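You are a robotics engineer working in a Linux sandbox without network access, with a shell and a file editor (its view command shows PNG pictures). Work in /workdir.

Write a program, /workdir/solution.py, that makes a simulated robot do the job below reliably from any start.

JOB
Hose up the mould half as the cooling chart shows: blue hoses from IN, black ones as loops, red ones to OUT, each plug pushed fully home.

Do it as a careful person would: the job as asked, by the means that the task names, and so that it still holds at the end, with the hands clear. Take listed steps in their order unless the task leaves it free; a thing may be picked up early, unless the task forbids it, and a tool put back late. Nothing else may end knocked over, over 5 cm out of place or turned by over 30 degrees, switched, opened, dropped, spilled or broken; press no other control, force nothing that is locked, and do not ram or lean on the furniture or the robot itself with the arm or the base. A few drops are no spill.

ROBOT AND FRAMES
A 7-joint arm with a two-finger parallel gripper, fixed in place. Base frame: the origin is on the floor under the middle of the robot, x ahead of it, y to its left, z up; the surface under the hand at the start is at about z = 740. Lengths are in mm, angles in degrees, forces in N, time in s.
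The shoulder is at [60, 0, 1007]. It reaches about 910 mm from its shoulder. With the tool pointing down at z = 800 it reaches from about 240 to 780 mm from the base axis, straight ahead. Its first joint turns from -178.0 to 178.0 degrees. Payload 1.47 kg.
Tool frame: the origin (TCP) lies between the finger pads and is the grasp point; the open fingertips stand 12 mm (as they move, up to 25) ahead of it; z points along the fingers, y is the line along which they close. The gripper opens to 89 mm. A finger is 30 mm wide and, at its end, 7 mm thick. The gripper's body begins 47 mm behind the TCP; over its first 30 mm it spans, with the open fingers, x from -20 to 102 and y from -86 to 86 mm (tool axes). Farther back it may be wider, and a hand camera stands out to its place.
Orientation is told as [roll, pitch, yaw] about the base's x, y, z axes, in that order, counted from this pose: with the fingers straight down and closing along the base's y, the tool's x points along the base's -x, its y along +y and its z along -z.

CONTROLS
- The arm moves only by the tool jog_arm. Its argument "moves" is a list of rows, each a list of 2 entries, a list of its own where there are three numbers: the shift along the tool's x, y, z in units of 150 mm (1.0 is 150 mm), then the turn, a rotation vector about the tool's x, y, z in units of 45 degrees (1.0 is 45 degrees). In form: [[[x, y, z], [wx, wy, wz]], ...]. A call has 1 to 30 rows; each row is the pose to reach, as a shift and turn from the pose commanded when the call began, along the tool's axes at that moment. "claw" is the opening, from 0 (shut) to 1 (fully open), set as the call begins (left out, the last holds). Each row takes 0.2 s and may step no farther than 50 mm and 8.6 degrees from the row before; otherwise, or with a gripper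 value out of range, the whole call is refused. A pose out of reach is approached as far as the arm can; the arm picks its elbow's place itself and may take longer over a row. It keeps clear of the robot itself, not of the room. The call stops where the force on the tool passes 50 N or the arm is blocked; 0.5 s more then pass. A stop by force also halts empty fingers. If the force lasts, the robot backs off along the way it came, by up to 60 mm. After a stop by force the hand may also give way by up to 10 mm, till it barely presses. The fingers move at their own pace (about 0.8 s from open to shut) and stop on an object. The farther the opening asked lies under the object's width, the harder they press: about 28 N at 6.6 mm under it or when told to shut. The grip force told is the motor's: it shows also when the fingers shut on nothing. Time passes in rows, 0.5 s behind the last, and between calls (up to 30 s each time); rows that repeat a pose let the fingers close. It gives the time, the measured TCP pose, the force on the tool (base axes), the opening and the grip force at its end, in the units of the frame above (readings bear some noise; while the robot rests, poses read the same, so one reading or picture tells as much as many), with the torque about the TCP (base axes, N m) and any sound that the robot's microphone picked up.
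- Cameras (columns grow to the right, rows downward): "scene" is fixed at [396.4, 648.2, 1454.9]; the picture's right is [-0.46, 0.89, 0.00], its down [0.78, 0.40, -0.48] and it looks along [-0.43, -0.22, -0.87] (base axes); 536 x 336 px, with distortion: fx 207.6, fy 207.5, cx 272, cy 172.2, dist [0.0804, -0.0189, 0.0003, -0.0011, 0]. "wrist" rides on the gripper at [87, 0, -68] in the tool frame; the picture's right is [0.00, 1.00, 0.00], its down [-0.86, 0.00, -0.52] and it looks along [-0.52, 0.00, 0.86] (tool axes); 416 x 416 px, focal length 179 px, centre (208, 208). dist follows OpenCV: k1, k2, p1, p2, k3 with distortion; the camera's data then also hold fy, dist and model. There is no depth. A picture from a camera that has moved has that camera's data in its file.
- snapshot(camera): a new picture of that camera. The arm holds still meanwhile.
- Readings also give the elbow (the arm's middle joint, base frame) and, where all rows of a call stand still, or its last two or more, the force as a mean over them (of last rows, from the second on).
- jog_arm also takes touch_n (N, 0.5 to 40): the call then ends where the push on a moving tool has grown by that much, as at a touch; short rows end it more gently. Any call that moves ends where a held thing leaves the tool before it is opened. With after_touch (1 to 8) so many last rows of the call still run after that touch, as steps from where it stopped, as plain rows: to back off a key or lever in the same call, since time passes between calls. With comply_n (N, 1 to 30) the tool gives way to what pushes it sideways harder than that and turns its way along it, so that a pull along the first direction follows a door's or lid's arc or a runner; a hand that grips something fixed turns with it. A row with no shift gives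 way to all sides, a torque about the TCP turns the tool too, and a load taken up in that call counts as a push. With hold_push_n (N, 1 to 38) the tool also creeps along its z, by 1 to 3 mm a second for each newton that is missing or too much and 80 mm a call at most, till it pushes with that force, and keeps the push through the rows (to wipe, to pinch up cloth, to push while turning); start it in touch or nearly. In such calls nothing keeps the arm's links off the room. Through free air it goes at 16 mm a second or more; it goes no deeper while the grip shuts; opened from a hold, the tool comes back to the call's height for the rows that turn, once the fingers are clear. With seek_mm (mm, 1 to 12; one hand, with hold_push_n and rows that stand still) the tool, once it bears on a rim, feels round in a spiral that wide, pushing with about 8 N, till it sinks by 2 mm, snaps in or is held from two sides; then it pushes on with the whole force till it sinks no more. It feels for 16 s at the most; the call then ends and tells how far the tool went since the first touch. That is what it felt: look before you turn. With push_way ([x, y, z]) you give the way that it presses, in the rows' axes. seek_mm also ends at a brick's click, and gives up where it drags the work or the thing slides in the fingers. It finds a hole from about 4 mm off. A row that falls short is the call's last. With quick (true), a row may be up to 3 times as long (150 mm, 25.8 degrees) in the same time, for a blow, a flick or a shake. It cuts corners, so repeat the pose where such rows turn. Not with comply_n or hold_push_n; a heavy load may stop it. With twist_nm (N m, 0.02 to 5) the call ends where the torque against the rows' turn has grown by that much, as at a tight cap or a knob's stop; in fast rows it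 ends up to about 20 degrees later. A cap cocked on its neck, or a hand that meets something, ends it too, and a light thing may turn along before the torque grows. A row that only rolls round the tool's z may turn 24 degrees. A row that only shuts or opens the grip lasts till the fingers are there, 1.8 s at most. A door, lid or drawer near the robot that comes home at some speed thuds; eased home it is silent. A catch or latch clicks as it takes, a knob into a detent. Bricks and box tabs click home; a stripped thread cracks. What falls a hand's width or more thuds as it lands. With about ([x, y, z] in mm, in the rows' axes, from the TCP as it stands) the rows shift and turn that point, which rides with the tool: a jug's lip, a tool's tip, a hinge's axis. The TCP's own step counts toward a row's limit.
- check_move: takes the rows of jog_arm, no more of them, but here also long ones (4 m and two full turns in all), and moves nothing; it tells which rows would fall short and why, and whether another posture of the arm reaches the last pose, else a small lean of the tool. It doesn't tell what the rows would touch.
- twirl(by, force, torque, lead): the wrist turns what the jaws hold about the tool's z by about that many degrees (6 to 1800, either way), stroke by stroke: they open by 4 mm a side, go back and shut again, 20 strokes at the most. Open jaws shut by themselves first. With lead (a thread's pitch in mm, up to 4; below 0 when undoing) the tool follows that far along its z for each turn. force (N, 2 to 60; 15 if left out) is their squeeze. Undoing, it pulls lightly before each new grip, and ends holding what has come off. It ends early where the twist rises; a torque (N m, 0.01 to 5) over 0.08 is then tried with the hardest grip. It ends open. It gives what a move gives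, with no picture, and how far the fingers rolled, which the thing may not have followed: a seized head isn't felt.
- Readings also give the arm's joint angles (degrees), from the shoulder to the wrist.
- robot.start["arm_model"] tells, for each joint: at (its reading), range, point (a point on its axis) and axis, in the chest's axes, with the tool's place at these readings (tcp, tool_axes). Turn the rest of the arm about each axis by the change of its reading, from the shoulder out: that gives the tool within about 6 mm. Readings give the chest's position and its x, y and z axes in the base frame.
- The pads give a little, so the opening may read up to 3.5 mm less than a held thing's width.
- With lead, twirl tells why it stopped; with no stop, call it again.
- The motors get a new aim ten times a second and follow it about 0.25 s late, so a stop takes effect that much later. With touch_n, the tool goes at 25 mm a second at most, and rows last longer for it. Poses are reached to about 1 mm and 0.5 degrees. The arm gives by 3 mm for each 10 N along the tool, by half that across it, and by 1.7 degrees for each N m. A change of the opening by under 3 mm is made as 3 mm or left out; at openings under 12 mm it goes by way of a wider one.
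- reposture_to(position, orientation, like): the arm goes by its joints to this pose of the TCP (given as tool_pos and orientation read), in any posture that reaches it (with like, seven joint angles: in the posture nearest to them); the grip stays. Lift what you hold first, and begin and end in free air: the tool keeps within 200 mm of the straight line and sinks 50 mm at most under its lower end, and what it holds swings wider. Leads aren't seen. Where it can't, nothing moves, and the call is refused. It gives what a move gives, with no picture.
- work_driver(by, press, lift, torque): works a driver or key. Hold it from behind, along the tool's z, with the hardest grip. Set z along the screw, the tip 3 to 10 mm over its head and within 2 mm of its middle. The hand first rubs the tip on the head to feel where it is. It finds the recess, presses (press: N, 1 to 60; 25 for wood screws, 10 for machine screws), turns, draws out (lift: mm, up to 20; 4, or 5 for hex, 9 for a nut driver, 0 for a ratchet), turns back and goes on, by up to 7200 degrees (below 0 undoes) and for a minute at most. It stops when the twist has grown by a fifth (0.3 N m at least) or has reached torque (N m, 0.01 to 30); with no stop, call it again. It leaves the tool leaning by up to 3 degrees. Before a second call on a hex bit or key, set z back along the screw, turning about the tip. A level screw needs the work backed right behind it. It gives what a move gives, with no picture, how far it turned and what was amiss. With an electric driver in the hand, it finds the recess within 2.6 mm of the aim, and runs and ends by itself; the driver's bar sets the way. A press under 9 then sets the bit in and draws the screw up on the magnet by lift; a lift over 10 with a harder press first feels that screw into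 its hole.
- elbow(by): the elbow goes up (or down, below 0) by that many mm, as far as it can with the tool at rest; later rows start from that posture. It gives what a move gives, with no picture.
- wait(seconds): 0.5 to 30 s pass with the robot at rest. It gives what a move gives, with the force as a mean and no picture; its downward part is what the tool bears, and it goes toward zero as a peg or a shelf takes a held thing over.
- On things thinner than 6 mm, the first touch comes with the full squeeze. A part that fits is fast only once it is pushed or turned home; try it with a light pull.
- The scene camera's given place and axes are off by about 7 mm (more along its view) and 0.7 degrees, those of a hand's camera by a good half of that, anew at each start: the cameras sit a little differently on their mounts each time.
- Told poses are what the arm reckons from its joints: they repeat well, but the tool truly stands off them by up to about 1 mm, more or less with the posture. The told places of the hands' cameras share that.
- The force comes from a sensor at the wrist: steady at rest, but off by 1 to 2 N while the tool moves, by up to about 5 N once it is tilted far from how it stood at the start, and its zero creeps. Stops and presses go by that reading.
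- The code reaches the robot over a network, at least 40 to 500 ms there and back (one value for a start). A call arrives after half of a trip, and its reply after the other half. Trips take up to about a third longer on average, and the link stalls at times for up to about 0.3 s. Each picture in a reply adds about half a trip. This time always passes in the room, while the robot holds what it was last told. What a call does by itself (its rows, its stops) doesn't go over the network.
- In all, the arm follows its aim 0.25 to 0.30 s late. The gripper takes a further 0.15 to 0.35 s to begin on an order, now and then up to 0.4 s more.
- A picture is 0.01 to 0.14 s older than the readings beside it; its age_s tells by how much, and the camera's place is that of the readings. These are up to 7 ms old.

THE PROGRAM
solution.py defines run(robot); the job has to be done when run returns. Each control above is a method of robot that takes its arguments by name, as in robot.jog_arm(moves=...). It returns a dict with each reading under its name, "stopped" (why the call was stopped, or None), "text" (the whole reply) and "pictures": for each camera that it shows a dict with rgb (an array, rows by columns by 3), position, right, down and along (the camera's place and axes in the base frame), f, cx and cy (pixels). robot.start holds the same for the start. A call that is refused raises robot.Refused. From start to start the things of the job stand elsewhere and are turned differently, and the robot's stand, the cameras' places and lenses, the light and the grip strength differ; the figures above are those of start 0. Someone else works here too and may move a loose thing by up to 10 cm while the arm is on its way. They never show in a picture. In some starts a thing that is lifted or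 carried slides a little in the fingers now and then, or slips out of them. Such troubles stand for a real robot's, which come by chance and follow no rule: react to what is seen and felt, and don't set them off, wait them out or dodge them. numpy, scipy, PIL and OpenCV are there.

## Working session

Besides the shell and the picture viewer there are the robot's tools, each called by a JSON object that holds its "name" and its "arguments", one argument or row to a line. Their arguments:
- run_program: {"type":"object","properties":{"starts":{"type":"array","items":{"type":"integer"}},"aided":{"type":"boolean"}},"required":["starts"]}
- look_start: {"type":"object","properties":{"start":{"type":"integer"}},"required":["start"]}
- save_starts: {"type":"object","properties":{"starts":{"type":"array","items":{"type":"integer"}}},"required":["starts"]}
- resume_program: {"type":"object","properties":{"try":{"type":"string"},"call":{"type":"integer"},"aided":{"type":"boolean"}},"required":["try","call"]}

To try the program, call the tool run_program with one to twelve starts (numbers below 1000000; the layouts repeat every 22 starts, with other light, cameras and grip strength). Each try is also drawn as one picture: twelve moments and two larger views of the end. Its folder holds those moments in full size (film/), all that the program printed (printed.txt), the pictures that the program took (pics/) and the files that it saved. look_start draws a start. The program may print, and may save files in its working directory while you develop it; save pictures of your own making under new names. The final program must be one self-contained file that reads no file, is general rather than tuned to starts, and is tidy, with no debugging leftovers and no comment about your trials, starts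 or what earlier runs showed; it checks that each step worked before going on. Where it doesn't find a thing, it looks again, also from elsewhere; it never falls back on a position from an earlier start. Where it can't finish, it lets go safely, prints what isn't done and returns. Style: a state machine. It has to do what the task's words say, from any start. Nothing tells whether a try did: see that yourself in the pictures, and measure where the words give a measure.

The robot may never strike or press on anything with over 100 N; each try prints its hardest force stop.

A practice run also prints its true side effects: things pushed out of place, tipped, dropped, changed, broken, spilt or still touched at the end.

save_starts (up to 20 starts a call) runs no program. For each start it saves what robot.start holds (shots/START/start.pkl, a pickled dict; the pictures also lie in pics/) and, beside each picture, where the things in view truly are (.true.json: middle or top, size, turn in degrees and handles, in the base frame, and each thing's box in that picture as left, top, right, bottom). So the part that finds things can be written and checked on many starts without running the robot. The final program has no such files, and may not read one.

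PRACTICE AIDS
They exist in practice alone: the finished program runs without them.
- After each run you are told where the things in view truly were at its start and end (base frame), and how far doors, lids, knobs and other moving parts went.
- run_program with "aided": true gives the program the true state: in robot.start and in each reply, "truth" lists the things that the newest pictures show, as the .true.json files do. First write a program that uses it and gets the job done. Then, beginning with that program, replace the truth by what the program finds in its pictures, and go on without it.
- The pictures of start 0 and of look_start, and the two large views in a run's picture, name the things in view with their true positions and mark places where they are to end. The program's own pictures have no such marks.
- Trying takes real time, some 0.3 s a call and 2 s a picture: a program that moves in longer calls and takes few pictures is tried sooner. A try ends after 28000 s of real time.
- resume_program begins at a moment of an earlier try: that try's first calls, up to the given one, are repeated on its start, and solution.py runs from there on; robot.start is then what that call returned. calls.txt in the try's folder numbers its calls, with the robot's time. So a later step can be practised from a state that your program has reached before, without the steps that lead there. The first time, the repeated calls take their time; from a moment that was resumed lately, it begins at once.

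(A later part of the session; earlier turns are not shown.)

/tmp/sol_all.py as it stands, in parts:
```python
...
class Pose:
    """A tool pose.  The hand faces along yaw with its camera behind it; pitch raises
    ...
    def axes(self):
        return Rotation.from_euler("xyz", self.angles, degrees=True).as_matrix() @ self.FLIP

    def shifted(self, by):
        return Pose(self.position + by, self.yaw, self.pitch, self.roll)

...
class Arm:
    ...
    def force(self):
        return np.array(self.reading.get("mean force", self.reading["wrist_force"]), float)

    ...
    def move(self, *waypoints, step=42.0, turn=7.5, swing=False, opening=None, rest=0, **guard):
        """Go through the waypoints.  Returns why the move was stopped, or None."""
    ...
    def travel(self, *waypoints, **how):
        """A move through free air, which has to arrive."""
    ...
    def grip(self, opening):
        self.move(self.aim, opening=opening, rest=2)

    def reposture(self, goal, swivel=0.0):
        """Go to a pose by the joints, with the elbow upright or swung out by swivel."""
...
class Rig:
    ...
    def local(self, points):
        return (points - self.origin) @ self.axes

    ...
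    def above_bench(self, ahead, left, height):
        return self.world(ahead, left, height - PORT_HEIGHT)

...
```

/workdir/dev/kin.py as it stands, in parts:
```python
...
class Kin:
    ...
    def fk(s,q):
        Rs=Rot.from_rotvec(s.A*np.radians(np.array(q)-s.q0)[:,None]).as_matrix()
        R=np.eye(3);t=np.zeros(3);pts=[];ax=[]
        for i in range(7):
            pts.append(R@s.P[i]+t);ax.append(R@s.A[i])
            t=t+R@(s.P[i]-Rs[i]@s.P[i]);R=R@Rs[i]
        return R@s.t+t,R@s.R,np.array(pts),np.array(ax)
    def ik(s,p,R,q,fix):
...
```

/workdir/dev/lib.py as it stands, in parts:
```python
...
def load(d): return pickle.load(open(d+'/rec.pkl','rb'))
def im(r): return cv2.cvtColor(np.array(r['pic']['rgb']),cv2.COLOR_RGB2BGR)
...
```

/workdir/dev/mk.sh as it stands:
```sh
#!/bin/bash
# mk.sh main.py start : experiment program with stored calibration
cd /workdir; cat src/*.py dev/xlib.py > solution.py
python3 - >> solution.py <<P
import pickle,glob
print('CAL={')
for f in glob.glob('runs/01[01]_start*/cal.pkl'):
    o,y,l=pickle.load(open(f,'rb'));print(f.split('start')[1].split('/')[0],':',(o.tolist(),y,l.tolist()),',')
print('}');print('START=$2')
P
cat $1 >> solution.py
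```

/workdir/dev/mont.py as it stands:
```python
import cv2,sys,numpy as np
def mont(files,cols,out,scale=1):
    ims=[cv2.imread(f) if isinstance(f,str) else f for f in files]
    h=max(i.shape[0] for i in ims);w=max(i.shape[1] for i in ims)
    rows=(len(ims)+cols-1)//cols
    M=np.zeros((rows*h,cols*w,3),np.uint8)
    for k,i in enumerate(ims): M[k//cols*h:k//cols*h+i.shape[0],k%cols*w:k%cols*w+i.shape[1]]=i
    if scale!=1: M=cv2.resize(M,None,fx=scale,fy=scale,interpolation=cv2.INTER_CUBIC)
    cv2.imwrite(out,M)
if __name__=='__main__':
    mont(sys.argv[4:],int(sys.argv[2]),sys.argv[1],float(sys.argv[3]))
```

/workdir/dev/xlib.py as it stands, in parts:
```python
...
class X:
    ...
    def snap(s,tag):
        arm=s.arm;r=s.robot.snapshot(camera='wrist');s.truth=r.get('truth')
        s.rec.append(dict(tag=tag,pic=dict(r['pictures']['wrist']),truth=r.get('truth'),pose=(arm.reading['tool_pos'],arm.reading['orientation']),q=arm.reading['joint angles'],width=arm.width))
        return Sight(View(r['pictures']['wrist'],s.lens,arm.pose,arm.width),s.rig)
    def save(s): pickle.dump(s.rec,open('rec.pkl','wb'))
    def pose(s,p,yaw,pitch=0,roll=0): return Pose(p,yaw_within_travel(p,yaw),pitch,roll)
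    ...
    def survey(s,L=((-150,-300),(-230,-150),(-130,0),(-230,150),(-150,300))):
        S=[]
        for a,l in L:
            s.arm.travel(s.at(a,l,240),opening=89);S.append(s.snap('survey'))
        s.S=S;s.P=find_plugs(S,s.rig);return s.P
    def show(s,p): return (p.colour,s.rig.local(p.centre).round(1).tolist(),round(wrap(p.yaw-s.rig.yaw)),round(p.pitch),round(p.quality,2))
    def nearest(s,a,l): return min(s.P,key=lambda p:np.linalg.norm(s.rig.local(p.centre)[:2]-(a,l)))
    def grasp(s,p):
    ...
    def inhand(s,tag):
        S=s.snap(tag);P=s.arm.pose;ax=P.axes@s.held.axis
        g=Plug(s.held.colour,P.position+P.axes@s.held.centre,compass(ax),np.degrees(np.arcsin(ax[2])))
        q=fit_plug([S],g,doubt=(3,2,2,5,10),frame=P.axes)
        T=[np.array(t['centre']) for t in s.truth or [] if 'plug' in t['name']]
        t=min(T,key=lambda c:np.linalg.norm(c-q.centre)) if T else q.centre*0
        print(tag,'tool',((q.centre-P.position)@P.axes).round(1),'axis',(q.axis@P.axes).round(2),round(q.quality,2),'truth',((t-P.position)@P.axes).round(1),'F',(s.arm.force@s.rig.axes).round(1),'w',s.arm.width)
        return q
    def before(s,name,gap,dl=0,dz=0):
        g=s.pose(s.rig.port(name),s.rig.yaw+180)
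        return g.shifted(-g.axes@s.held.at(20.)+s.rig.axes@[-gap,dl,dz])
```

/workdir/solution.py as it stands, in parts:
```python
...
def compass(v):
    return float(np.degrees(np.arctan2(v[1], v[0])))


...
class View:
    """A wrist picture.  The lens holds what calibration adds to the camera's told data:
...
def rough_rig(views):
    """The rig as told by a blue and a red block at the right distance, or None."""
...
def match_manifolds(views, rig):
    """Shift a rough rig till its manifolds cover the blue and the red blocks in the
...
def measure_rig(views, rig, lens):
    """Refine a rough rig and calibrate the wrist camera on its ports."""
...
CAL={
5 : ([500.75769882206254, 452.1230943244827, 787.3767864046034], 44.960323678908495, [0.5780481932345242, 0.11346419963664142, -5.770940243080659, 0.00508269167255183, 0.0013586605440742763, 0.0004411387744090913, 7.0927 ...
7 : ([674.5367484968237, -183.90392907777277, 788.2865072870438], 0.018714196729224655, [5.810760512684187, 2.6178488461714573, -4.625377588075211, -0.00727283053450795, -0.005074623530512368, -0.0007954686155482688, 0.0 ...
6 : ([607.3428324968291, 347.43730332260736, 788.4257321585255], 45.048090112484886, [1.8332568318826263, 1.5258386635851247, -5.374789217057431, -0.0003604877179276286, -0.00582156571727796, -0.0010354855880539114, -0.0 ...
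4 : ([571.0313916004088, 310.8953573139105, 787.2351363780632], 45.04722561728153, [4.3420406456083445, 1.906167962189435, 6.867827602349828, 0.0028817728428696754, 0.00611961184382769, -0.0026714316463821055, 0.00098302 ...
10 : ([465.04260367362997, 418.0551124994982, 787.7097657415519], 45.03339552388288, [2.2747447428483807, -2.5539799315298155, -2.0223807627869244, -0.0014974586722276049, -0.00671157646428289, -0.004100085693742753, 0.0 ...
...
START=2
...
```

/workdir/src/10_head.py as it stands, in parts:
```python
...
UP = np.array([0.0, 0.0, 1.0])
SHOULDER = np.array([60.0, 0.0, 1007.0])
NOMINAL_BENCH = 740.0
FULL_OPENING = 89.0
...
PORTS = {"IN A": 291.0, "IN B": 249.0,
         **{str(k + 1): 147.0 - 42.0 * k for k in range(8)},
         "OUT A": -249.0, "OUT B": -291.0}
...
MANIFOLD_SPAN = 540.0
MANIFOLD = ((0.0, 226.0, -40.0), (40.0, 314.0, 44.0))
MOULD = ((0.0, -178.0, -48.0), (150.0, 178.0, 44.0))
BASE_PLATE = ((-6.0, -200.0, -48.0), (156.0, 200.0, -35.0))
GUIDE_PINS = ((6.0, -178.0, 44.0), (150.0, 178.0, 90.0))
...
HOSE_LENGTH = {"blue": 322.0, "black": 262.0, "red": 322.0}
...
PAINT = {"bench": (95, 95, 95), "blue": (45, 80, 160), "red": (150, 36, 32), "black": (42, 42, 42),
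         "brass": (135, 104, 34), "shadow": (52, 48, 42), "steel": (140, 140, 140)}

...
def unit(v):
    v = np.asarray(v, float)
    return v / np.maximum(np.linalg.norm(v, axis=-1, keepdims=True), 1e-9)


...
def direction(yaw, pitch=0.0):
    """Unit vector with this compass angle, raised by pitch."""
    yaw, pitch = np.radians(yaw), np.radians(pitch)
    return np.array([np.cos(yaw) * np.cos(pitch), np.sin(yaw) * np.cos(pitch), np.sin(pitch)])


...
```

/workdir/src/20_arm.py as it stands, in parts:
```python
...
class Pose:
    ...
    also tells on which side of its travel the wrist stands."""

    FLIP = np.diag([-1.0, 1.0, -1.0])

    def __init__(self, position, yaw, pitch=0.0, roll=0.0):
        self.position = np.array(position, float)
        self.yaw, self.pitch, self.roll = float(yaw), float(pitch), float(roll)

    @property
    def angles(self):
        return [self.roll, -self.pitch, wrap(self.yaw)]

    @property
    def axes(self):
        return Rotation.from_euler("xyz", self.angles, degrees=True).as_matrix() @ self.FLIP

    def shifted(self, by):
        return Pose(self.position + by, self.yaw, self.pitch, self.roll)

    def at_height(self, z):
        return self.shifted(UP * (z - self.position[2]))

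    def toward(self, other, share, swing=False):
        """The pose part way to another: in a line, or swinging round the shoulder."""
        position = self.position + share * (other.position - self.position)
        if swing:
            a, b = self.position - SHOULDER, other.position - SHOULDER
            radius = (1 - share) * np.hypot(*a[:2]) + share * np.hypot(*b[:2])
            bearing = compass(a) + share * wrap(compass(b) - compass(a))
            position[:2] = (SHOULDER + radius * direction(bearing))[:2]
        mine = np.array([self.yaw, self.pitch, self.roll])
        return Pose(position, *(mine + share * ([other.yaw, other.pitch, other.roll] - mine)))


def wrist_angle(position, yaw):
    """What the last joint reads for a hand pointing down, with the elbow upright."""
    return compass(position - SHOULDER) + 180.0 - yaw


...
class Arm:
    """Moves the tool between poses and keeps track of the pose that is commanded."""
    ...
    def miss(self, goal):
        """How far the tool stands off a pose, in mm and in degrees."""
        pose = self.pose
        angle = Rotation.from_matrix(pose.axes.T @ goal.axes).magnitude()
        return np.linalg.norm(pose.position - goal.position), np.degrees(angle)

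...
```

{"name": "run_program", "arguments": {
  "starts": [2],
  "aided": true
}}

```text
start 2: the program ran to its end; ended at 163 s after 107 calls; force stops 0; side effects: cool blue b is still touched; picture: runs/011_start2/film.png
truly, at the start (base frame, mm): blue hose middle [331.0, 475.0, 744.0]; blue hose plug middle [222.0, 618.0, 748.0], turned 35.0 degrees; blue hose plug middle [441.0, 332.0, 748.0], turned -127.0 degrees; blue hose middle [252.0, 477.0, 744.0]; blue hose plug middle [130.0, 609.0, 748.0], turned 40.0 degrees; blue hose plug middle [374.0, 346.0, 748.0], turned -121.0 degrees; black hose middle [153.0, 429.0, 744.0]; black hose plug middle [36.0, 522.0, 748.0], turned 49.0 degrees; black hose plug middle [270.0, 335.0, 748.0], turned -124.0 degrees; black hose middle [467.0, 123.0, 744.0]; black hose plug middle [347.0, 213.0, 748.0], turned 51.0 degrees; black hose plug middle [586.0, 32.0, 748.0], turned -122.0 degrees; red hose middle [650.0, 72.0, 744.0]; red hose plug middle [514.0, 189.0, 748.0], turned 47.0 degrees; red hose plug middle [786.0, -45.0, 748.0], turned 45.0 degrees; red hose middle [648.0, 166.0, 744.0]
truly, at the end (base frame, mm): blue hose middle [331.0, 475.0, 744.0]; blue hose plug middle [222.0, 618.0, 748.0], turned 35.0 degrees; blue hose plug middle [441.0, 332.0, 748.0], turned -127.0 degrees; blue hose middle [239.0, 479.0, 761.0]; blue hose plug middle [127.0, 605.0, 749.0], turned 27.0 degrees; black hose middle [153.0, 429.0, 744.0]; black hose plug middle [36.0, 522.0, 748.0], turned 49.0 degrees; black hose plug middle [270.0, 335.0, 748.0], turned -124.0 degrees; black hose middle [467.0, 123.0, 744.0]; black hose plug middle [347.0, 213.0, 748.0], turned 51.0 degrees; black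 hose plug middle [586.0, 32.0, 748.0], turned -122.0 degrees; red hose middle [650.0, 72.0, 744.0]; red hose plug middle [514.0, 189.0, 748.0], turned 47.0 degrees; red hose plug middle [786.0, -45.0, 748.0], turned 45.0 degrees; red hose middle [648.0, 166.0, 744.0]; red hose plug middle [495.0, 260.0, 748.0], turned 56.0 degrees
96.3, 130.0, -40.5], -88, 1, 0.71)
('black', [-185.9, -306.4, -39.0], -86, 0, 0.65)
('blue', [-100.9, 422.1, -40.8], 87, -11, 0.63)
('black', [-227.4, 425.1, -39.5], 101, -5, 0.56)
close ('blue', [-115.5, 63.4, -39.7], -94, -1, 0.72) ('blue', [-115.6, 63.9, -40.3], -93, 2, 0.8)
grasp None 16.8 [-0.1 -0.   0.1]
gripped tool [ 9.8  0.2 19.5] axis [ 1.    0.04 -0.03] 0.54 truth [10.4  0.4 17.2] F [-0.1  0.   0.1] w 16.8
lifted tool [ 9.7 -0.6 19.4] axis [ 1.    0.02 -0.06] 0.52 truth [10.7 -0.  17.2] F [ 0.1  0.2 -0.4] w 16.8
turned tool [ 9.8 -0.3 19. ] axis [ 1.    0.03 -0.06] 0.58 truth [ 9.8  1.  17.5] F [ 0.1  0.1 -0.4] w 16.8
None
before tool [ 8.6 -2.4 17.7] axis [ 0.85  0.12 -0.52] 0.0 truth [10.4  1.  18.1] F [ 0.   0.1 -0.5] w 16.8
5 0 [-0.7  5.2 -0.4][0. 0. 0.] [ 0.8  5.1 -0.7][-1.  0.  0.] [ 0.8  5.  -0.9][-6.  0.  2.] [ 1.1  5.4 -1.6][-12.  -1.   3.]
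3.5 0 [-0.8  3.5 -0.2][-0.  0.  0.] [ 1.1  3.9 -0.2][-1. -0.  0.] [ 1.1  4.  -0.6][-6. -0.  2.] [ 1.1  4.2 -1.4][-11.  -1.   4.]
2.5 0 [-0.9  2.5 -0.3][0. 0. 0.] [ 1.3  2.5 -1. ][-0. -0.  0.] [ 2.   1.5 -1.5][-4. -2.  1.] [ 3.3  0.  -1.4][-6. -4.  1.] [ 3.6 -0.  -1.4][-10.  -4.   2.]
-3.5 0 [-0.5 -3.3 -1.3][0. 0. 0.] [ 1.2 -2.8 -1.2][-0.  0.  0.] [ 2.  -1.6 -0.9][-3.  1.  0.] [ 2.9 -0.3 -1.5][-6.  3.  1.] [ 3.3 -0.3 -1.5][-8.  3.  1.] [ 4.3 -0.2 -1.4][-10.   2.   2.]
-2.5 0 [-1.1 -2.1 -0.8][0. 0. 0.] [ 1.  -2.6 -1.1][ 0.  0. -0.] [ 2.  -0.3 -1.4][-3.  2.  1.] [ 2.5 -0.3 -1.4][-5.  2.  1.] [ 3.3 -0.3 -1.5][-8.  2.  2.] [ 4.6 -0.4 -1.3][-11.   1.   3.]
0 5 [-0.6 -0.1  4.4][0. 0. 0.] [0.9 0.3 4. ][-1.  0.  0.] [0.8 0.4 3.7][-6. -0.  2.] [0.8 0.6 3. ][-10.  -1.   3.]
0 3.5 [-0.2  0.1  2.9][0. 0. 0.] [1.  0.8 2.9][-1.  0.  0.] [1.  0.8 2.5][-6. -0.  2.] [ 2.8 -0.1 -0.3][-5.  0. -2.] [ 3.5  0.1 -0.2][-7. -0. -1.] [ 4.4 -0.  -0.4][-9. -1. -0.]
0 2.5 [-0.4  0.4  2.1][0. 0. 0.] [ 1.5 -0.3  1.7][ 0.  0. -0.] [2.1 0.  0.8][-2. -0. -0.] [3.2 0.1 0.9][-6. -0.  1.] [3.7 0.1 0.9][-8. -1.  1.] [ 4.7 -0.2  1.1][-11.  -1.   3.]
0 -3.5 [-0.3  0.1 -3.6][0. 0. 0.] [ 1.3  0.3 -4. ][-1.  0.  0.] [ 1.3  0.4 -4.5][-5. -0.  2.] [ 1.3  0.6 -5.1][-9. -0.  3.]
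0 -2.5 [-0.7 -0.1 -3.1][0. 0. 0.] [ 1.   0.4 -3. ][0. 0. 0.] [ 1.1  0.7 -3.7][-4.  0.  1.] [ 1.2  0.7 -3.7][-9. -0.  3.]
0 0 [-0.7  0.1 -0.4][0. 0. 0.] [1.4 0.  0.2][-1. -0.  1.] [2.2 0.  0.3][-4. -1.  4.] [ 3.5 -0.1  0.3][-7. -2.  5.] [ 4.  -0.1  0.3][-10.  -2.   6.]
after tool [12.2 -0.1 19.2] axis [ 0.7   0.01 -0.72] 0.0 truth [10.   0.9 17.9] F [ 0.   0.3 -0.3] w 16.8
```

```bash
cd /workdir
cat > dev/t1.py <<'E'
import sys; sys.path.insert(0,'/workdir/dev')
from lib import *
R=load('runs/011_start2');print([r['tag'] for r in R])
cv2.imwrite('dev/a.png',np.vstack([np.hstack([im(R[i])[::1,::1] for i in (5,6,7)]),np.hstack([cv2.resize(im(R[i])[140:348,104:312],None,fx=2,fy=2) for i in (8,10,11)])]))
E
python3 dev/t1.py; head -12 runs/011_start2/printed.txt
```

```text
['survey', 'survey', 'survey', 'survey', 'survey', 'close', 'close', 'close', 'gripped', 'lifted', 'turned', 'before', 'after']
('red', [-6.2, -432.3, -43.0], -75, -11, 0.86)
('red', [-101.2, -505.1, -42.3], -87, -10, 0.81)
('red', [-90.9, -82.7, -39.8], 104, 3, 0.8)
('red', [-127.5, -145.7, -40.2], 94, 2, 0.77)
('black', [-227.6, -12.5, -39.8], 102, -1, 0.77)
('blue', [-29.2, 363.4, -44.9], 82, -4, 0.74)
('blue', [-77.8, 6.5, -39.4], -99, 0, 0.73)
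('blue', [-115.5, 63.4, -39.7], -94, -1, 0.72)
('black', [-196.3, 130.0, -40.5], -88, 1, 0.71)
('black', [-185.9, -306.4, -39.0], -86, 0, 0.65)
('blue', [-100.9, 422.1, -40.8], 87, -11, 0.63)
('black', [-227.4, 425.1, -39.5], 101, -5, 0.56)
```

View /workdir/dev/a.png

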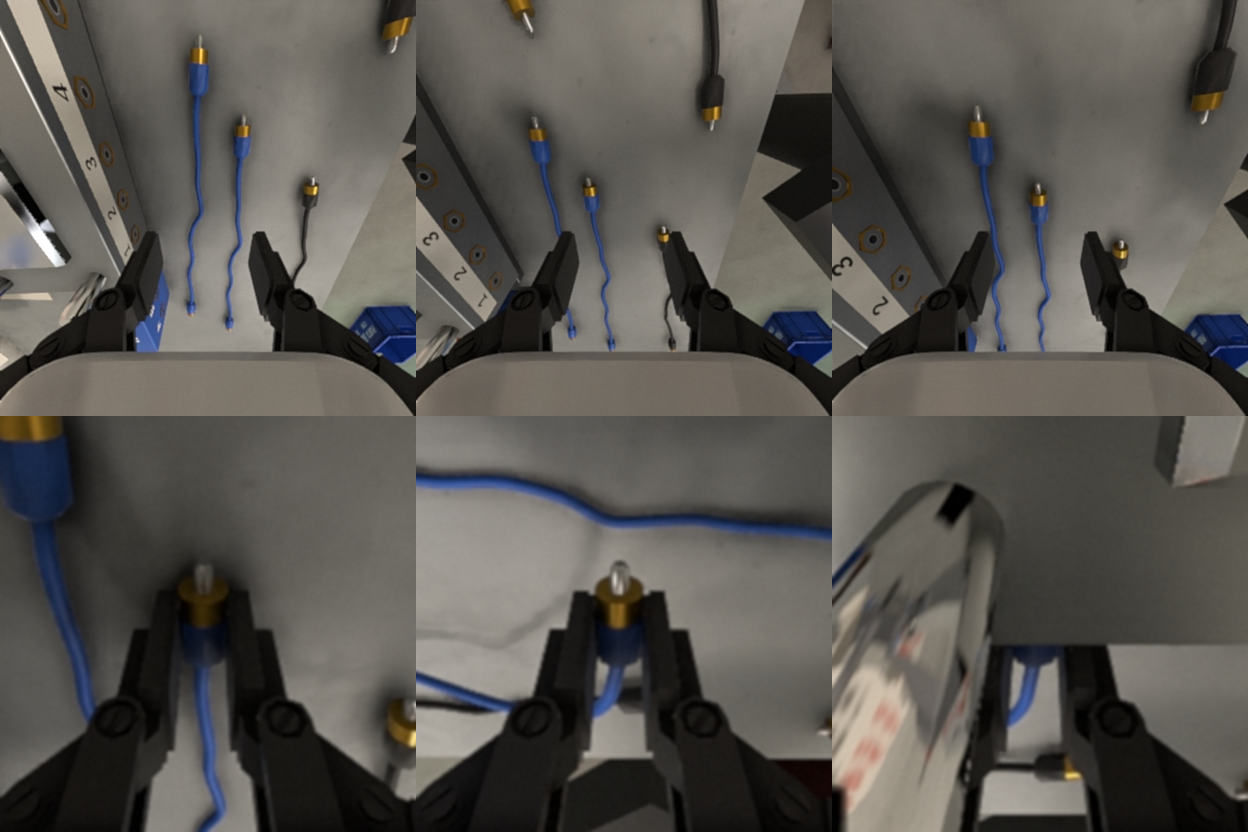

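```bash
cd /workdir
sed -i 's/"shadow": (52, 48, 42), "steel": (140, 140, 140)/"shadow": (60, 46, 18), "steel": (170, 170, 170)/' src/10_head.py
cat >> dev/xlib.py <<'E'
    def insert(s,name):
        arm=s.arm;rig=s.rig
        arm.travel(s.before(name,45).shifted(UP*30));s.inhand('turned')
        for dl,dz in ((0,0),(0,4),(0,-4)):
            st=arm.move(s.before(name,8,dl,dz),touch_n=8,step=12);arm.move(s.before(name,3,dl,dz),step=5,rest=2);f0=arm.force
            off=np.array([0.,dl,dz]);first=None;out=[st];snapped=False;F=np.zeros(3)
            while off[0]<32:
                off+=[3,.25*F[1],.25*F[2]+.8*(first is not None)]
                arm.move(s.before(name,-off[0],off[1],off[2]),rest=1)
                tip=rig.local(arm.pose.position+arm.pose.axes@s.held.at(20.))-[0,PORTS[name],0];F=(arm.force-f0)@rig.axes
                out.append(f'{tip[0]:.1f}{F.round(0)}{arm.heard}')
                if first is None and -F[0]>2.5: first=tip[0]
                if 'snap' in arm.heard: snapped=True;break
                if -F[0]>41 or (-F[0]>17 and tip[0]-first<1): break
            print(name,dl,dz,tip.round(1),*out)
            if snapped: break
            arm.move(s.before(name,4,dl,dz),step=5,rest=1)
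        for _ in range(3):
            F=(arm.force-f0)@rig.axes
            arm.move(arm.aim.shifted(rig.axes@(F*[.3,.2,.2]+[.6,0,0])),rest=1)
        print('unloaded',((arm.force-f0)@rig.axes).round(1))
        arm.grip(27);arm.travel(arm.aim.shifted(UP*110));return snapped
    def lay(s,name,side,ang=60):
        arm=s.arm;rig=s.rig;L=HOSE_LENGTH[s.held.colour];l0=PORTS[name]
        a,l,_=rig.local(arm.aim.position);rel=arm.aim.yaw-rig.yaw
        a1,l1,_=rig.local(arm.aim.position-150*direction(arm.aim.yaw))
        arm.travel(arm.aim.shifted(UP*25),s.at((a-200)/2,(l+l1)/2,150,rel),s.at(-200,l1,L+90,rel),step=25);s.snap('dangle');s.tr()
        d=np.array([-np.cos(np.radians(ang)),side*np.sin(np.radians(ang))]);p0=np.array([-55.,l0]);rel=180-side*ang
        def at(r,h): return s.at(*(p0+d*r),h,rel)
        arm.travel(at(L-60,L+90),step=25,rest=4);s.snap('dangle');s.tr()
        arm.travel(at(L-60,L+10),step=20,rest=1);s.snap('touch');s.tr()
        R=L-60
        arm.travel(*[at(R*np.cos(t)*1.0-0,110+(L-100)*(1-np.sin(t))) if 0 else at(R*(1-u),110+(L-100)*np.sqrt(1-u*u)*(1-.35*np.sin(np.pi*u))) for u,t in zip(np.linspace(0,1,9)[1:],range(8))],step=25,rest=1);s.snap('laid');s.tr()
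        return rig.above_bench(*(p0+d*L),8)
    def tr(s):
        print('  hand',s.rig.local(s.arm.pose.position).round(),[(s.rig.local(np.array(t['centre'])).round().tolist(),round(t['tilt'])) for t in s.truth if t['name'].startswith(s.held.colour) and 'plug' in t['name']],(s.arm.force@s.rig.axes).round(1))
E
cat > dev/e2.py <<'E'
def run(robot):
    x=X(robot,CAL[START]);arm=x.arm;rig=x.rig
    try:
        arm.reposture(x.at(-150,-300,240))
        for col,near,p1,p2 in (('blue',(-115,63),'1','IN A'),('blue',(-78,6),'3','IN B')):
            x.survey();x.P=[p for p in x.P if p.colour==col];print([x.show(p) for p in x.P])
            x.grasp(x.nearest(*near))
            e=x.lay(p1,np.sign(PORTS[p2]-PORTS[p1]));x.insert(p1)
            x.survey();x.P=[p for p in x.P if p.colour==col];print('expected',rig.local(e).round(),[x.show(p) for p in x.P])
            x.grasp(x.nearest(*rig.local(e)[:2]));arm.travel(arm.aim.shifted(UP*80));x.insert(p2)
        x.survey()
    finally: x.save()
E
dev/mk.sh dev/e2.py 2
```

```text
(no output)
```

{"name": "run_program", "arguments": {
  "starts": [2],
  "aided": true
}}

```text
start 2: the program crashed; ended at 184 s after 113 calls; force stops 0; side effects: none; picture: runs/012_start2/film.png
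truly, at the start (base frame, mm): blue hose middle [331.0, 475.0, 744.0]; blue hose plug middle [222.0, 618.0, 748.0], turned 35.0 degrees; blue hose plug middle [441.0, 332.0, 748.0], turned -127.0 degrees; blue hose middle [252.0, 477.0, 744.0]; blue hose plug middle [130.0, 609.0, 748.0], turned 40.0 degrees; blue hose plug middle [374.0, 346.0, 748.0], turned -121.0 degrees; black hose middle [153.0, 429.0, 744.0]; black hose plug middle [36.0, 522.0, 748.0], turned 49.0 degrees; black hose plug middle [270.0, 335.0, 748.0], turned -124.0 degrees; black hose middle [467.0, 123.0, 744.0]; black hose plug middle [347.0, 213.0, 748.0], turned 51.0 degrees; black hose plug middle [586.0, 32.0, 748.0], turned -122.0 degrees; red hose middle [650.0, 72.0, 744.0]; red hose plug middle [514.0, 189.0, 748.0], turned 47.0 degrees; red hose plug middle [786.0, -45.0, 748.0], turned 45.0 degrees; red hose middle [648.0, 166.0, 744.0]
truly, at the end (base frame, mm): blue hose middle [268.0, 415.0, 759.0]; blue hose plug middle [288.0, 581.0, 788.0], turned -23.0 degrees; blue hose plug middle [274.0, 237.0, 749.0], turned 176.0 degrees; blue hose middle [242.0, 427.0, 762.0]; blue hose plug middle [88.0, 488.0, 754.0], turned 54.0 degrees; blue hose plug middle [390.0, 479.0, 788.0], turned -40.0 degrees; black hose middle [152.0, 428.0, 745.0]; black hose plug middle [36.0, 522.0, 749.0], turned 56.0 degrees; black hose plug middle [265.0, 330.0, 749.0], turned -133.0 degrees; black hose middle [467.0, 123.0, 744.0]; black hose plug middle [347.0, 213.0, 748.0], turned 51.0 degrees; black hose plug middle [586.0, 32.0, 748.0], turned -122.0 degrees; red hose middle [650.0, 72.0, 744.0]; red hose plug middle [514.0, 189.0, 748.0], turned 47.0 degrees; red hose plug middle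 [786.0, -45.0, 748.0], turned 45.0 degrees; red hose middle [648.0, 166.0, 744.0]
[-180.0, 364.0, 347.0], 90)] [-0.   0.1 -0.6]
  hand [-185.  374.  285.] [([-30.0, 363.0, -40.0], 90), ([-78.0, 6.0, -40.0], 90), ([-220.0, 447.0, -29.0], 14), ([-180.0, 364.0, 267.0], 90)] [ 0.1  0.1 -0.6]
  hand [-55. 148.  61.] [([-30.0, 363.0, -40.0], 90), ([-78.0, 6.0, -40.0], 90), ([-213.0, 441.0, -39.0], 88), ([-50.0, 138.0, 44.0], 90)] [ 0.1 -0.1 -0.4]
turned tool [ 8.2  0.2 19.7] axis [ 1.    0.02 -0.09] 0.64 truth [10.6  0.2 17. ] F [ 0.1  0.1 -0.4] w 16.8
1 0 0 [10.3 -0.4 -1.1] None 1.9[-3. -2.  2.] 2.9[-6. -1.  1.] 3.4[-10.  -1.   1.] 4.8[-14.  -2.   2.] 5.6[-18.  -2.   2.] 6.0[-21.  -2.   1.] 10.3[-18.  -0.  -3.]snap
unloaded [-4.5  1.1 -3.6]
expected [-216.  426.  -40.] [('blue', [-29.6, 363.9, -45.4], 83, -2, 0.75), ('blue', [-78.2, 6.7, -39.1], -98, 0, 0.69)]
close ('blue', [-29.6, 363.9, -45.4], 83, -2, 0.75) ('blue', [-30.5, 362.5, -41.2], 82, -1, 0.77)
grasp None 16.8 [ 0.   0.3 -0.2]
gripped tool [ 7.7 -0.2 22.5] axis [ 0.95  0.01 -0.31] 0.7 truth [ 8.9  0.3 17.7] F [ 0.2  0.2 -0.2] w 16.8
turned tool [ 5.1 -0.3 22.4] axis [ 1.   -0.01 -0.07] 0.57 truth [ 9.4  0.4 17.9] F [ 0.4  0.1 -0.3] w 16.8
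IN A 0 0 [ 9.  -0.2 -1.3] None 1.3[-4. -1. -0.] 2.4[-8. -2.  0.] 3.8[-12.  -2.   2.] 4.3[-16.  -2.   1.] 4.8[-20.  -2.   1.] 5.4[-26.  -3.   3.] 9.0[-24.  -2.  -1.]snap
unloaded [-2.2  1.9 -5.2]
[('blue', [-81.2, 14.4, -39.3], -68, -2, 0.64)]
close ('blue', [-81.2, 14.4, -39.3], -68, -2, 0.64) ('blue', [-81.4, 15.0, -40.2], -67, 2, 0.72)
grasp None 15.6 [-0.2  0.1  0. ]
gripped tool [ 9.8 -0.3 19.5] axis [ 0.99  0.03 -0.15] 0.25 truth [10.6  0.1 18.9] F [-0.1  0.2  0. ] w 15.6
Traceback (most recent call last):
  File "solution.py", line 784, in run
    e=x.lay(p1,np.sign(PORTS[p2]-PORTS[p1]));x.insert(p1)
  File "solution.py", line 753, in lay
    arm.travel(arm.aim.shifted(UP*25),s.at((a-200)/2,(l+l1)/2,150,rel),s.at(-200,l1,L+90,rel),step=25);s.snap('dangle');s.tr()
    ~~~~~~~~~~^^^^^^^^^^^^^^^^^^^^^^^^^^^^^^^^^^^^^^^^^^^^^^^^^^^^^^^^^^^^^^^^^^^^^^^^^^^^^^^^^^^^^^^^
  File "solution.py", line 200, in travel
    raise Trouble(f"the arm fell short of its aim ({stopped or 'not reached'})")
<run_path>.Trouble: the arm fell short of its aim (stopped in row 11: the held thing left the tool; the commanded pose is now the measured one)
```

```bash
cd /workdir; cat runs/012_start2/printed.txt | cut -c1-330 | head -34
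```

```text
[('blue', [-29.1, 363.4, -44.9], 82, -5, 0.74), ('blue', [-77.8, 6.7, -39.1], -99, 0, 0.7), ('blue', [-115.4, 63.7, -39.4], -93, -1, 0.67), ('blue', [-100.9, 422.4, -41.7], 87, -12, 0.64)]
close ('blue', [-115.4, 63.7, -39.4], -93, -1, 0.67) ('blue', [-115.6, 64.1, -40.2], -92, 2, 0.8)
grasp None 16.8 [-0.  -0.1  0. ]
gripped tool [ 9.4 -0.3 19.1] axis [ 0.99  0.03 -0.1 ] 0.54 truth [10.7  0.3 16.4] F [-0.1 -0.   0. ] w 16.8
  hand [-201.  -77.  363.] [([-30.0, 363.0, -40.0], 90), ([-78.0, 6.0, -40.0], 90), ([-205.0, -15.0, 40.0], 10), ([-201.0, -87.0, 346.0], 90)] [ 0.   0.1 -0.6]
  hand [-185.  374.  364.] [([-30.0, 363.0, -40.0], 90), ([-78.0, 6.0, -40.0], 90), ([-247.0, 501.0, 54.0], 8), ([-180.0, 364.0, 347.0], 90)] [-0.   0.1 -0.6]
  hand [-185.  374.  285.] [([-30.0, 363.0, -40.0], 90), ([-78.0, 6.0, -40.0], 90), ([-220.0, 447.0, -29.0], 14), ([-180.0, 364.0, 267.0], 90)] [ 0.1  0.1 -0.6]
  hand [-55. 148.  61.] [([-30.0, 363.0, -40.0], 90), ([-78.0, 6.0, -40.0], 90), ([-213.0, 441.0, -39.0], 88), ([-50.0, 138.0, 44.0], 90)] [ 0.1 -0.1 -0.4]
turned tool [ 8.2  0.2 19.7] axis [ 1.    0.02 -0.09] 0.64 truth [10.6  0.2 17. ] F [ 0.1  0.1 -0.4] w 16.8
1 0 0 [10.3 -0.4 -1.1] None 1.9[-3. -2.  2.] 2.9[-6. -1.  1.] 3.4[-10.  -1.   1.] 4.8[-14.  -2.   2.] 5.6[-18.  -2.   2.] 6.0[-21.  -2.   1.] 10.3[-18.  -0.  -3.]snap
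unloaded [-4.5  1.1 -3.6]
expected [-216.  426.  -40.] [('blue', [-29.6, 363.9, -45.4], 83, -2, 0.75), ('blue', [-78.2, 6.7, -39.1], -98, 0, 0.69)]
close ('blue', [-29.6, 363.9, -45.4], 83, -2, 0.75) ('blue', [-30.5, 362.5, -41.2], 82, -1, 0.77)
grasp None 16.8 [ 0.   0.3 -0.2]
gripped tool [ 7.7 -0.2 22.5] axis [ 0.95  0.01 -0.31] 0.7 truth [ 8.9  0.3 17.7] F [ 0.2  0.2 -0.2] w 16.8
turned tool [ 5.1 -0.3 22.4] axis [ 1.   -0.01 -0.07] 0.57 truth [ 9.4  0.4 17.9] F [ 0.4  0.1 -0.3] w 16.8
IN A 0 0 [ 9.  -0.2 -1.3] None 1.3[-4. -1. -0.] 2.4[-8. -2.  0.] 3.8[-12.  -2.   2.] 4.3[-16.  -2.   1.] 4.8[-20.  -2.   1.] 5.4[-26.  -3.   3.] 9.0[-24.  -2.  -1.]snap
unloaded [-2.2  1.9 -5.2]
[('blue', [-81.2, 14.4, -39.3], -68, -2, 0.64)]
close ('blue', [-81.2, 14.4, -39.3], -68, -2, 0.64) ('blue', [-81.4, 15.0, -40.2], -67, 2, 0.72)
grasp None 15.6 [-0.2  0.1  0. ]
gripped tool [ 9.8 -0.3 19.5] axis [ 0.99  0.03 -0.15] 0.25 truth [10.6  0.1 18.9] F [-0.1  0.2  0. ] w 15.6
Traceback (most recent call last):
  File "solution.py", line 784, in run
    e=x.lay(p1,np.sign(PORTS[p2]-PORTS[p1]));x.insert(p1)
  File "solution.py", line 753, in lay
    arm.travel(arm.aim.shifted(UP*25),s.at((a-200)/2,(l+l1)/2,150,rel),s.at(-200,l1,L+90,rel),step=25);s.snap('dangle');s.tr()
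    ~~~~~~~~~~^^^^^^^^^^^^^^^^^^^^^^^^^^^^^^^^^^^^^^^^^^^^^^^^^^^^^^^^^^^^^^^^^^^^^^^^^^^^^^^^^^^^^^^^
  File "solution.py", line 200, in travel
    raise Trouble(f"the arm fell short of its aim ({stopped or 'not reached'})")
```

```bash
cd /workdir && cat > dev/t1.py <<'E'
import sys; sys.path.insert(0,'/workdir/dev')
from lib import *
R=load('runs/012_start2');print([(i,r['tag']) for i,r in enumerate(R) if r['tag']!='survey'])
def c(i): return cv2.resize(im(R[i])[140:348,104:312],None,fx=2,fy=2)
cv2.imwrite('dev/a.png',np.vstack([np.hstack([im(R[i]) for i in (17,18,28)]),np.hstack([c(i) for i in (22,23,32)])]))
E
python3 dev/t1.py
```

```text
[(5, 'close'), (6, 'close'), (7, 'close'), (8, 'gripped'), (9, 'dangle'), (10, 'dangle'), (11, 'touch'), (12, 'laid'), (13, 'turned'), (19, 'close'), (20, 'close'), (21, 'close'), (22, 'gripped'), (23, 'turned'), (29, 'close'), (30, 'close'), (31, 'close'), (32, 'gripped')]
```

View /workdir/dev/a.png

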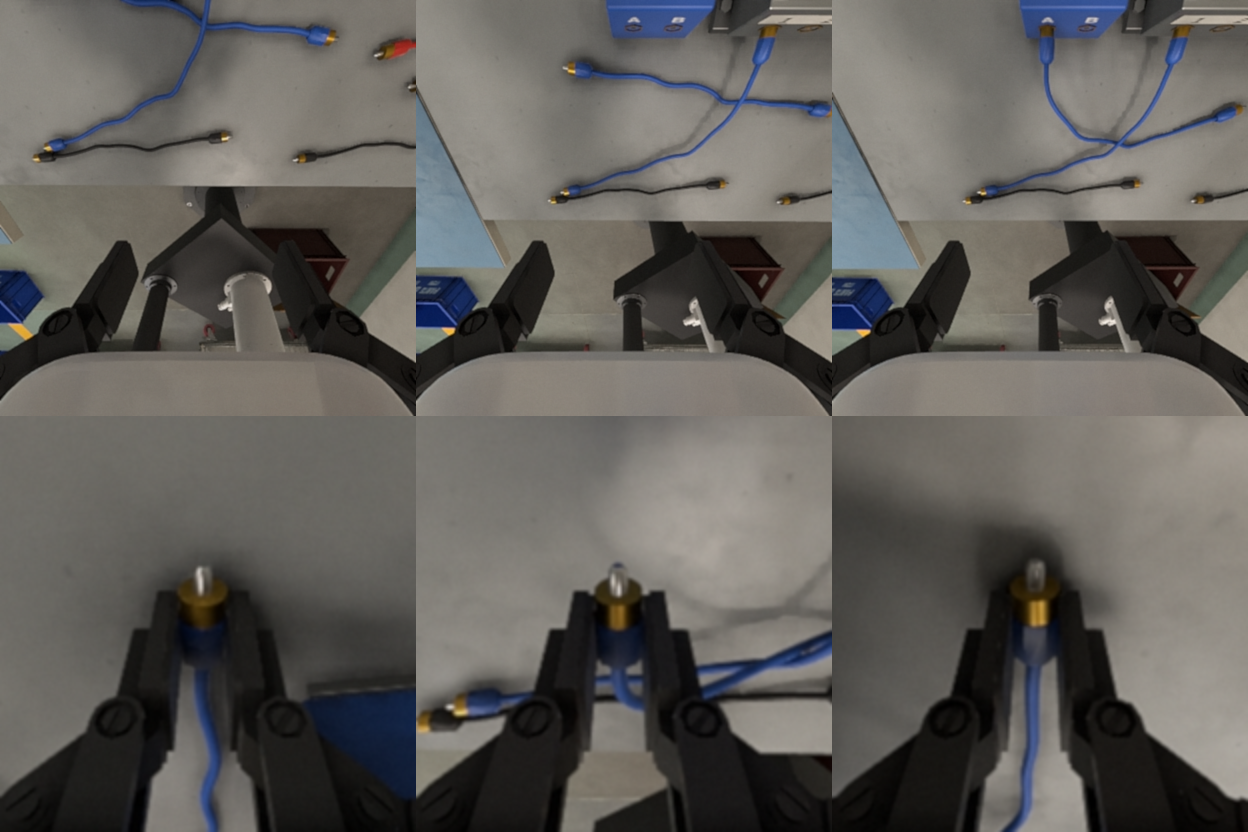

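```bash
cd /workdir
cat > dev/t1.py <<'E'
import sys; sys.path.insert(0,'/workdir/dev')
from lib import *
from kin import Kin
K=Kin(pickle.load(open('shots/0/start.pkl','rb')));print(K.rng.tolist())
t,R,pts,ax=K.fk([0,0,0,90,0,90,0]);print(t.round(),pts.round().tolist())
for pitch in (0,-15,-30):
  for z in (766,806,880,980,1080,1160):
    ok=[]
    for sg in (1,-1):
        q=[0,10,0,90,0,80,0]
        for r in np.arange(450,900 if sg>0 else 50,5*sg):
            P=Pose([60+r,0,z],180,pitch);q2=K.ik(P.position,P.axes,q,2)
            if q2 is None or (q2<K.rng[:,0]+3).any() or (q2>K.rng[:,1]-3).any(): break
            q=q2
        ok.append((int(r-5*sg),np.round(q)[[1,3,5]].tolist()))
    print(pitch,z,ok)
for k in range(22):
    s=pickle.load(open(f'shots/{k}/start.pkl','rb'));print(k,s['tool_pos'],s['orientation'][2],np.round(s['joint angles']).tolist(),s['chest position'][2]) if k%4==0 else 0
E
python3 dev/t1.py
```

```text
[[-175.0, 175.0], [-116.0, 118.0], [-175.0, 175.0], [-3.0, 181.0], [-175.0, 175.0], [-95.0, 178.0], [-175.0, 175.0]]
[ 531.   -0. 1131.] [[60.0, -0.0, 1007.0], [60.0, -0.0, 1007.0], [60.0, -0.0, 1300.0], [113.0, -0.0, 1300.0], [455.0, -0.0, 1377.0], [455.0, -0.0, 1377.0], [531.0, -0.0, 1280.0]]
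0 766 [(725, [78.0, 25.0, 77.0]), (230, [-19.0, 177.0, 22.0])]
0 806 [(720, [69.0, 35.0, 76.0]), (220, [-35.0, 178.0, 38.0])]
0 880 [(710, [62.0, 36.0, 82.0]), (170, [-69.0, 177.0, 72.0])]
0 980 [(685, [55.0, 31.0, 93.0]), (60, [-100.0, 164.0, 115.0])]
0 1080 [(640, [47.0, 29.0, 104.0]), (60, [-83.0, 144.0, 119.0])]
0 1160 [(585, [37.0, 32.0, 111.0]), (60, [-71.0, 127.0, 124.0])]
-15 766 [(785, [78.0, 30.0, 57.0]), (290, [-9.0, 177.0, -3.0])]
-15 806 [(785, [74.0, 30.0, 61.0]), (290, [-24.0, 177.0, 12.0])]
-15 880 [(775, [64.0, 37.0, 64.0]), (260, [-54.0, 177.0, 42.0])]
-15 980 [(755, [57.0, 33.0, 75.0]), (90, [-112.0, 169.0, 108.0])]
-15 1080 [(715, [48.0, 32.0, 85.0]), (60, [-97.0, 148.0, 115.0])]
-15 1160 [(665, [38.0, 35.0, 92.0]), (60, [-84.0, 132.0, 117.0])]
-30 766 [(835, [85.0, 25.0, 41.0]), (325, [8.0, 178.0, -36.0])]
-30 806 [(835, [76.0, 34.0, 40.0]), (340, [-8.0, 177.0, -20.0])]
-30 880 [(835, [71.0, 31.0, 48.0]), (335, [-36.0, 177.0, 8.0])]
-30 980 [(820, [63.0, 30.0, 57.0]), (205, [-102.0, 178.0, 74.0])]
-30 1080 [(785, [51.0, 35.0, 64.0]), (60, [-113.0, 152.0, 111.0])]
-30 1160 [(745, [43.0, 35.0, 72.0]), (60, [-97.0, 137.0, 110.0])]
0 [308.9, 390.2, 1046.1] 0.1 [57.0, -3.0, 0.0, 108.0, 0.0, 76.0, -123.0] 1007.0
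4 [210.3, 338.2, 1128.9] 0.0 [66.0, -20.0, 0.0, 110.0, 0.0, 90.0, -114.0] 1007.0
8 [-36.1, 398.8, 1140.6] -0.1 [103.0, -12.0, 0.0, 101.0, 0.0, 91.0, -76.0] 1007.0
12 [34.3, 361.9, 1097.6] -0.1 [94.0, -22.0, 0.0, 117.0, 0.0, 85.0, -86.0] 1007.2
16 [361.0, 151.3, 1063.5] 0.1 [66.0, -33.0, -29.0, 127.0, -16.0, 83.0, -138.0] 1006.9
20 [428.1, -156.1, 1140.5] 0.1 [-39.0, -14.0, 13.0, 103.0, 3.0, 91.0, 154.0] 1007.0
```

```bash
cd /workdir && python3 - <<'E'
import pickle,numpy as np
print([np.round(pickle.load(open(f'shots/{k}/start.pkl','rb'))['pictures']['scene']['position']).astype(int).tolist() for k in range(22)])
a=open('src/20_arm.py').read()
a=a.replace('''

def wrist_angle(position, yaw):''','''
    @property
    def stretch(self):
        """How far the wrist stands from the shoulder."""
        tool = self.axes[:, 2]
        offset = self.position - SHOULDER - WRIST_BEHIND * tool
        outward = unit(offset * [1, 1, 0])
        return float(np.linalg.norm(offset - WRIST_ASIDE * unit(outward - (outward @ tool) * tool)))

    @property
    def reachable(self):
        return STRETCH[0] < self.stretch < STRETCH[1]

    def within_reach(self):
        """The same pose, moved in or out as far as the arm needs it to."""
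        pose, outward = self, unit((self.position - SHOULDER) * [1, 1, 0])
        for _ in range(60):
            if STRETCH[0] + 15.0 < pose.stretch < STRETCH[1] - 20.0:
                break
            pose = pose.shifted(outward * (8.0 if pose.stretch < 400.0 else -8.0))
        return pose


def wrist_angle(position, yaw):''')
open('src/20_arm.py','w').write(a)
h=open('src/10_head.py').read()
h=h.replace('NOMINAL_BENCH =','WRIST_BEHIND, WRIST_ASIDE = 250.0, 76.0\nSTRETCH = (170.0, 640.0)\nNOMINAL_BENCH =')
h=h.replace('MANIFOLD = ((0.0, 226.0, -40.0), (40.0, 314.0, 44.0))','MANIFOLD = ((0.0, 226.0, -40.0), (46.0, 314.0, 44.0))').replace('(150.0, 178.0, 44.0))\nBASE','(128.0, 178.0, 44.0))\nBASE').replace('(156.0, 200.0','(134.0, 200.0')
open('src/10_head.py','w').write(h)
E
cat > dev/collect_main.py <<'E'

import pickle
def run(robot):
    arm=Arm(robot); lens=np.zeros(7); rec=[]
    def snap(tag):
        r=robot.snapshot(camera='wrist'); rec.append(dict(tag=tag,pic=dict(r['pictures']['wrist']),truth=r.get('truth'),pose=(arm.reading['tool_pos'],arm.reading['orientation']),q=arm.reading['joint angles'],width=arm.width))
        return View(r['pictures']['wrist'],lens,arm.pose,arm.width)
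    def go(*p,**k):
        try: arm.travel(*p,**k)
        except Trouble as e: print('trouble',len(rec),e,arm.reading['joint angles'],arm.miss(p[-1]))
    try:
        views=[]; rig=None
        for k,b in enumerate((25,-20,70)):
            p=SHOULDER+470*direction(b)+UP*70
            g=Pose(p,b+180,-20)
            if k==0: arm.reposture(g)
            else: go(g,swing=True)
            views.append(snap('find')); rig=rough_rig(views)
            if rig: break
        def visit(tag,*L):
            V=[]
            for (a,l,h,rel,pitch,roll) in L:
                g=Pose(rig.above_bench(a,l,h),rig.yaw+rel,pitch,roll).within_reach()
                w=wrist_angle(g.position,g.yaw);g.yaw+=w-np.clip(w,-160,160)
                go(g)
                if tag: V.append(snap(tag))
            return V
        V=visit('survey',(-135,-380,240,180,0,0),(-135,-130,240,180,0,0),(-135,130,240,180,0,0),(-135,380,240,180,0,0),(-250,270,200,180,-25,0),(-250,0,200,180,-25,0),(-250,-270,200,180,-25,0))
        rig,ov=match_manifolds(V[4:]+V[:1]+V[3:4],rig)
        views=visit('cal',(-100,-240,130,60,10,25),(-110,-90,130,45,20,25),(-100,60,130,70,10,30))
        visit('chart',(-60,-60,300,45,30,25))
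        visit(None,(-160,0,240,180,0,0))
        visit('chart',(-60,60,300,315,30,-25))
        views+=visit('cal',(-100,-60,130,290,10,-30),(-110,90,130,315,20,-25),(-100,240,130,300,10,-25))
        try:
            r0=rig;rig,lens=measure_rig(views,rig,lens); print('rig',k,round(ov,2),r0.local(rig.origin).round(1),rig.origin.round(1),round(rig.yaw,2),lens.round(3))
        except Trouble as e: print(e)
    finally:
        pickle.dump(rec,open('rec.pkl','wb'))
E
cat src/*.py dev/collect_main.py > solution.py
python3 - <<'E'
import sys; sys.path.insert(0,'/workdir/dev')
from lib import *
for rel,p,r in ((60,10,25),(45,20,25),(70,10,30),(45,30,25),(290,10,-30),(315,30,-25)):
    g=Pose([0,0,0],rel,p,r);c=g.axes@[87,0,-68];d=g.axes@[-.52,0,.86];print(rel,p,r,c.round(),d.round(2))
E
```

```text
[[396, 648, 1455], [219, -492, 1300], [400, 498, 1454], [403, -493, 1299], [226, -644, 1300], [223, -493, 1298], [54, 647, 1456], [224, 644, 1298], [50, 646, 1455], [402, -493, 1298], [396, -643, 1459], [223, -496, 1456], [48, 647, 1455], [221, 647, 1455], [218, 646, 1455], [404, -644, 1298], [218, -642, 1300], [220, 645, 1296], [397, -494, 1297], [405, -645, 1457], [220, 644, 1297], [219, -493, 1297]]
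60 10 25 [-23. -98.  46.] [ 0.01  0.74 -0.68]
45 20 25 [-52. -93.  28.] [ 0.28  0.79 -0.55]
70 10 30 [  -1. -102.   43.] [-0.18  0.75 -0.64]
45 30 25 [-55. -95.  10.] [ 0.34  0.85 -0.42]
290 10 -30 [ -1. 102.  43.] [-0.18 -0.75 -0.64]
315 30 -25 [-55.  95.  10.] [ 0.34 -0.85 -0.42]
```

```bash
cd /workdir && python3 - <<'E'
s=open('dev/collect_main.py').read()
s=s.replace("(-100,-240,130,60,10,25),(-110,-90,130,45,20,25),(-100,60,130,70,10,30)","(-110,-200,140,55,0,-25),(-120,-50,140,40,5,-20),(-110,130,140,70,0,-30)")
s=s.replace("(-100,-60,130,290,10,-30),(-110,90,130,315,20,-25),(-100,240,130,300,10,-25)","(-110,-130,140,290,0,30),(-120,50,140,320,5,20),(-110,200,140,305,0,25)")
s=s.replace("(-60,-60,300,45,30,25)","(-60,0,290,40,20,-35)").replace("(-60,60,300,315,30,-25)","(-60,60,290,320,20,35)")
s=s.replace("    finally:","""        if abs(robot.start['tool_pos'][0]-308.9)<1:
            c=np.array(robot.start['pictures']['scene']['position']);b=compass(c-SHOULDER)
            arm.travel(arm.aim.shifted(UP*100));print(arm.reposture(Pose(SHOULDER+380*direction(b)+UP*120,b+300,50,60)));snap('up')
    finally:""")
open('dev/collect_main.py','w').write(s)
import sys; sys.path.insert(0,'/workdir/dev')
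from lib import *
for rel,p,r in ((55,0,-25),(40,5,-20),(70,0,-30),(40,20,-35),(300,50,60)):
    g=Pose([0,0,0],rel,p,r);c=g.axes@[87,0,-68];d=g.axes@[-.52,0,.86];print(rel,p,r,c.round(),d.round(2),(g.axes@[0,0,-250]).round())
E
cat src/*.py dev/collect_main.py > solution.py
```

```text
55 0 -25 [-73. -55.  62.] [ 0.6   0.22 -0.78] [-87.  61. 227.]
40 5 -20 [-86. -41.  56.] [ 0.64  0.15 -0.76] [-71.  52. 234.]
70 0 -30 [-62. -70.  59.] [ 0.58  0.34 -0.74] [-117.   43.  217.]
40 20 -35 [-102.  -35.   23.] [ 0.88  0.09 -0.48] [-146.   65.  192.]
300 50 60 [-92.  42. -45.] [ 0.98 -0.2   0.12] [-235.  -25.   80.]
```

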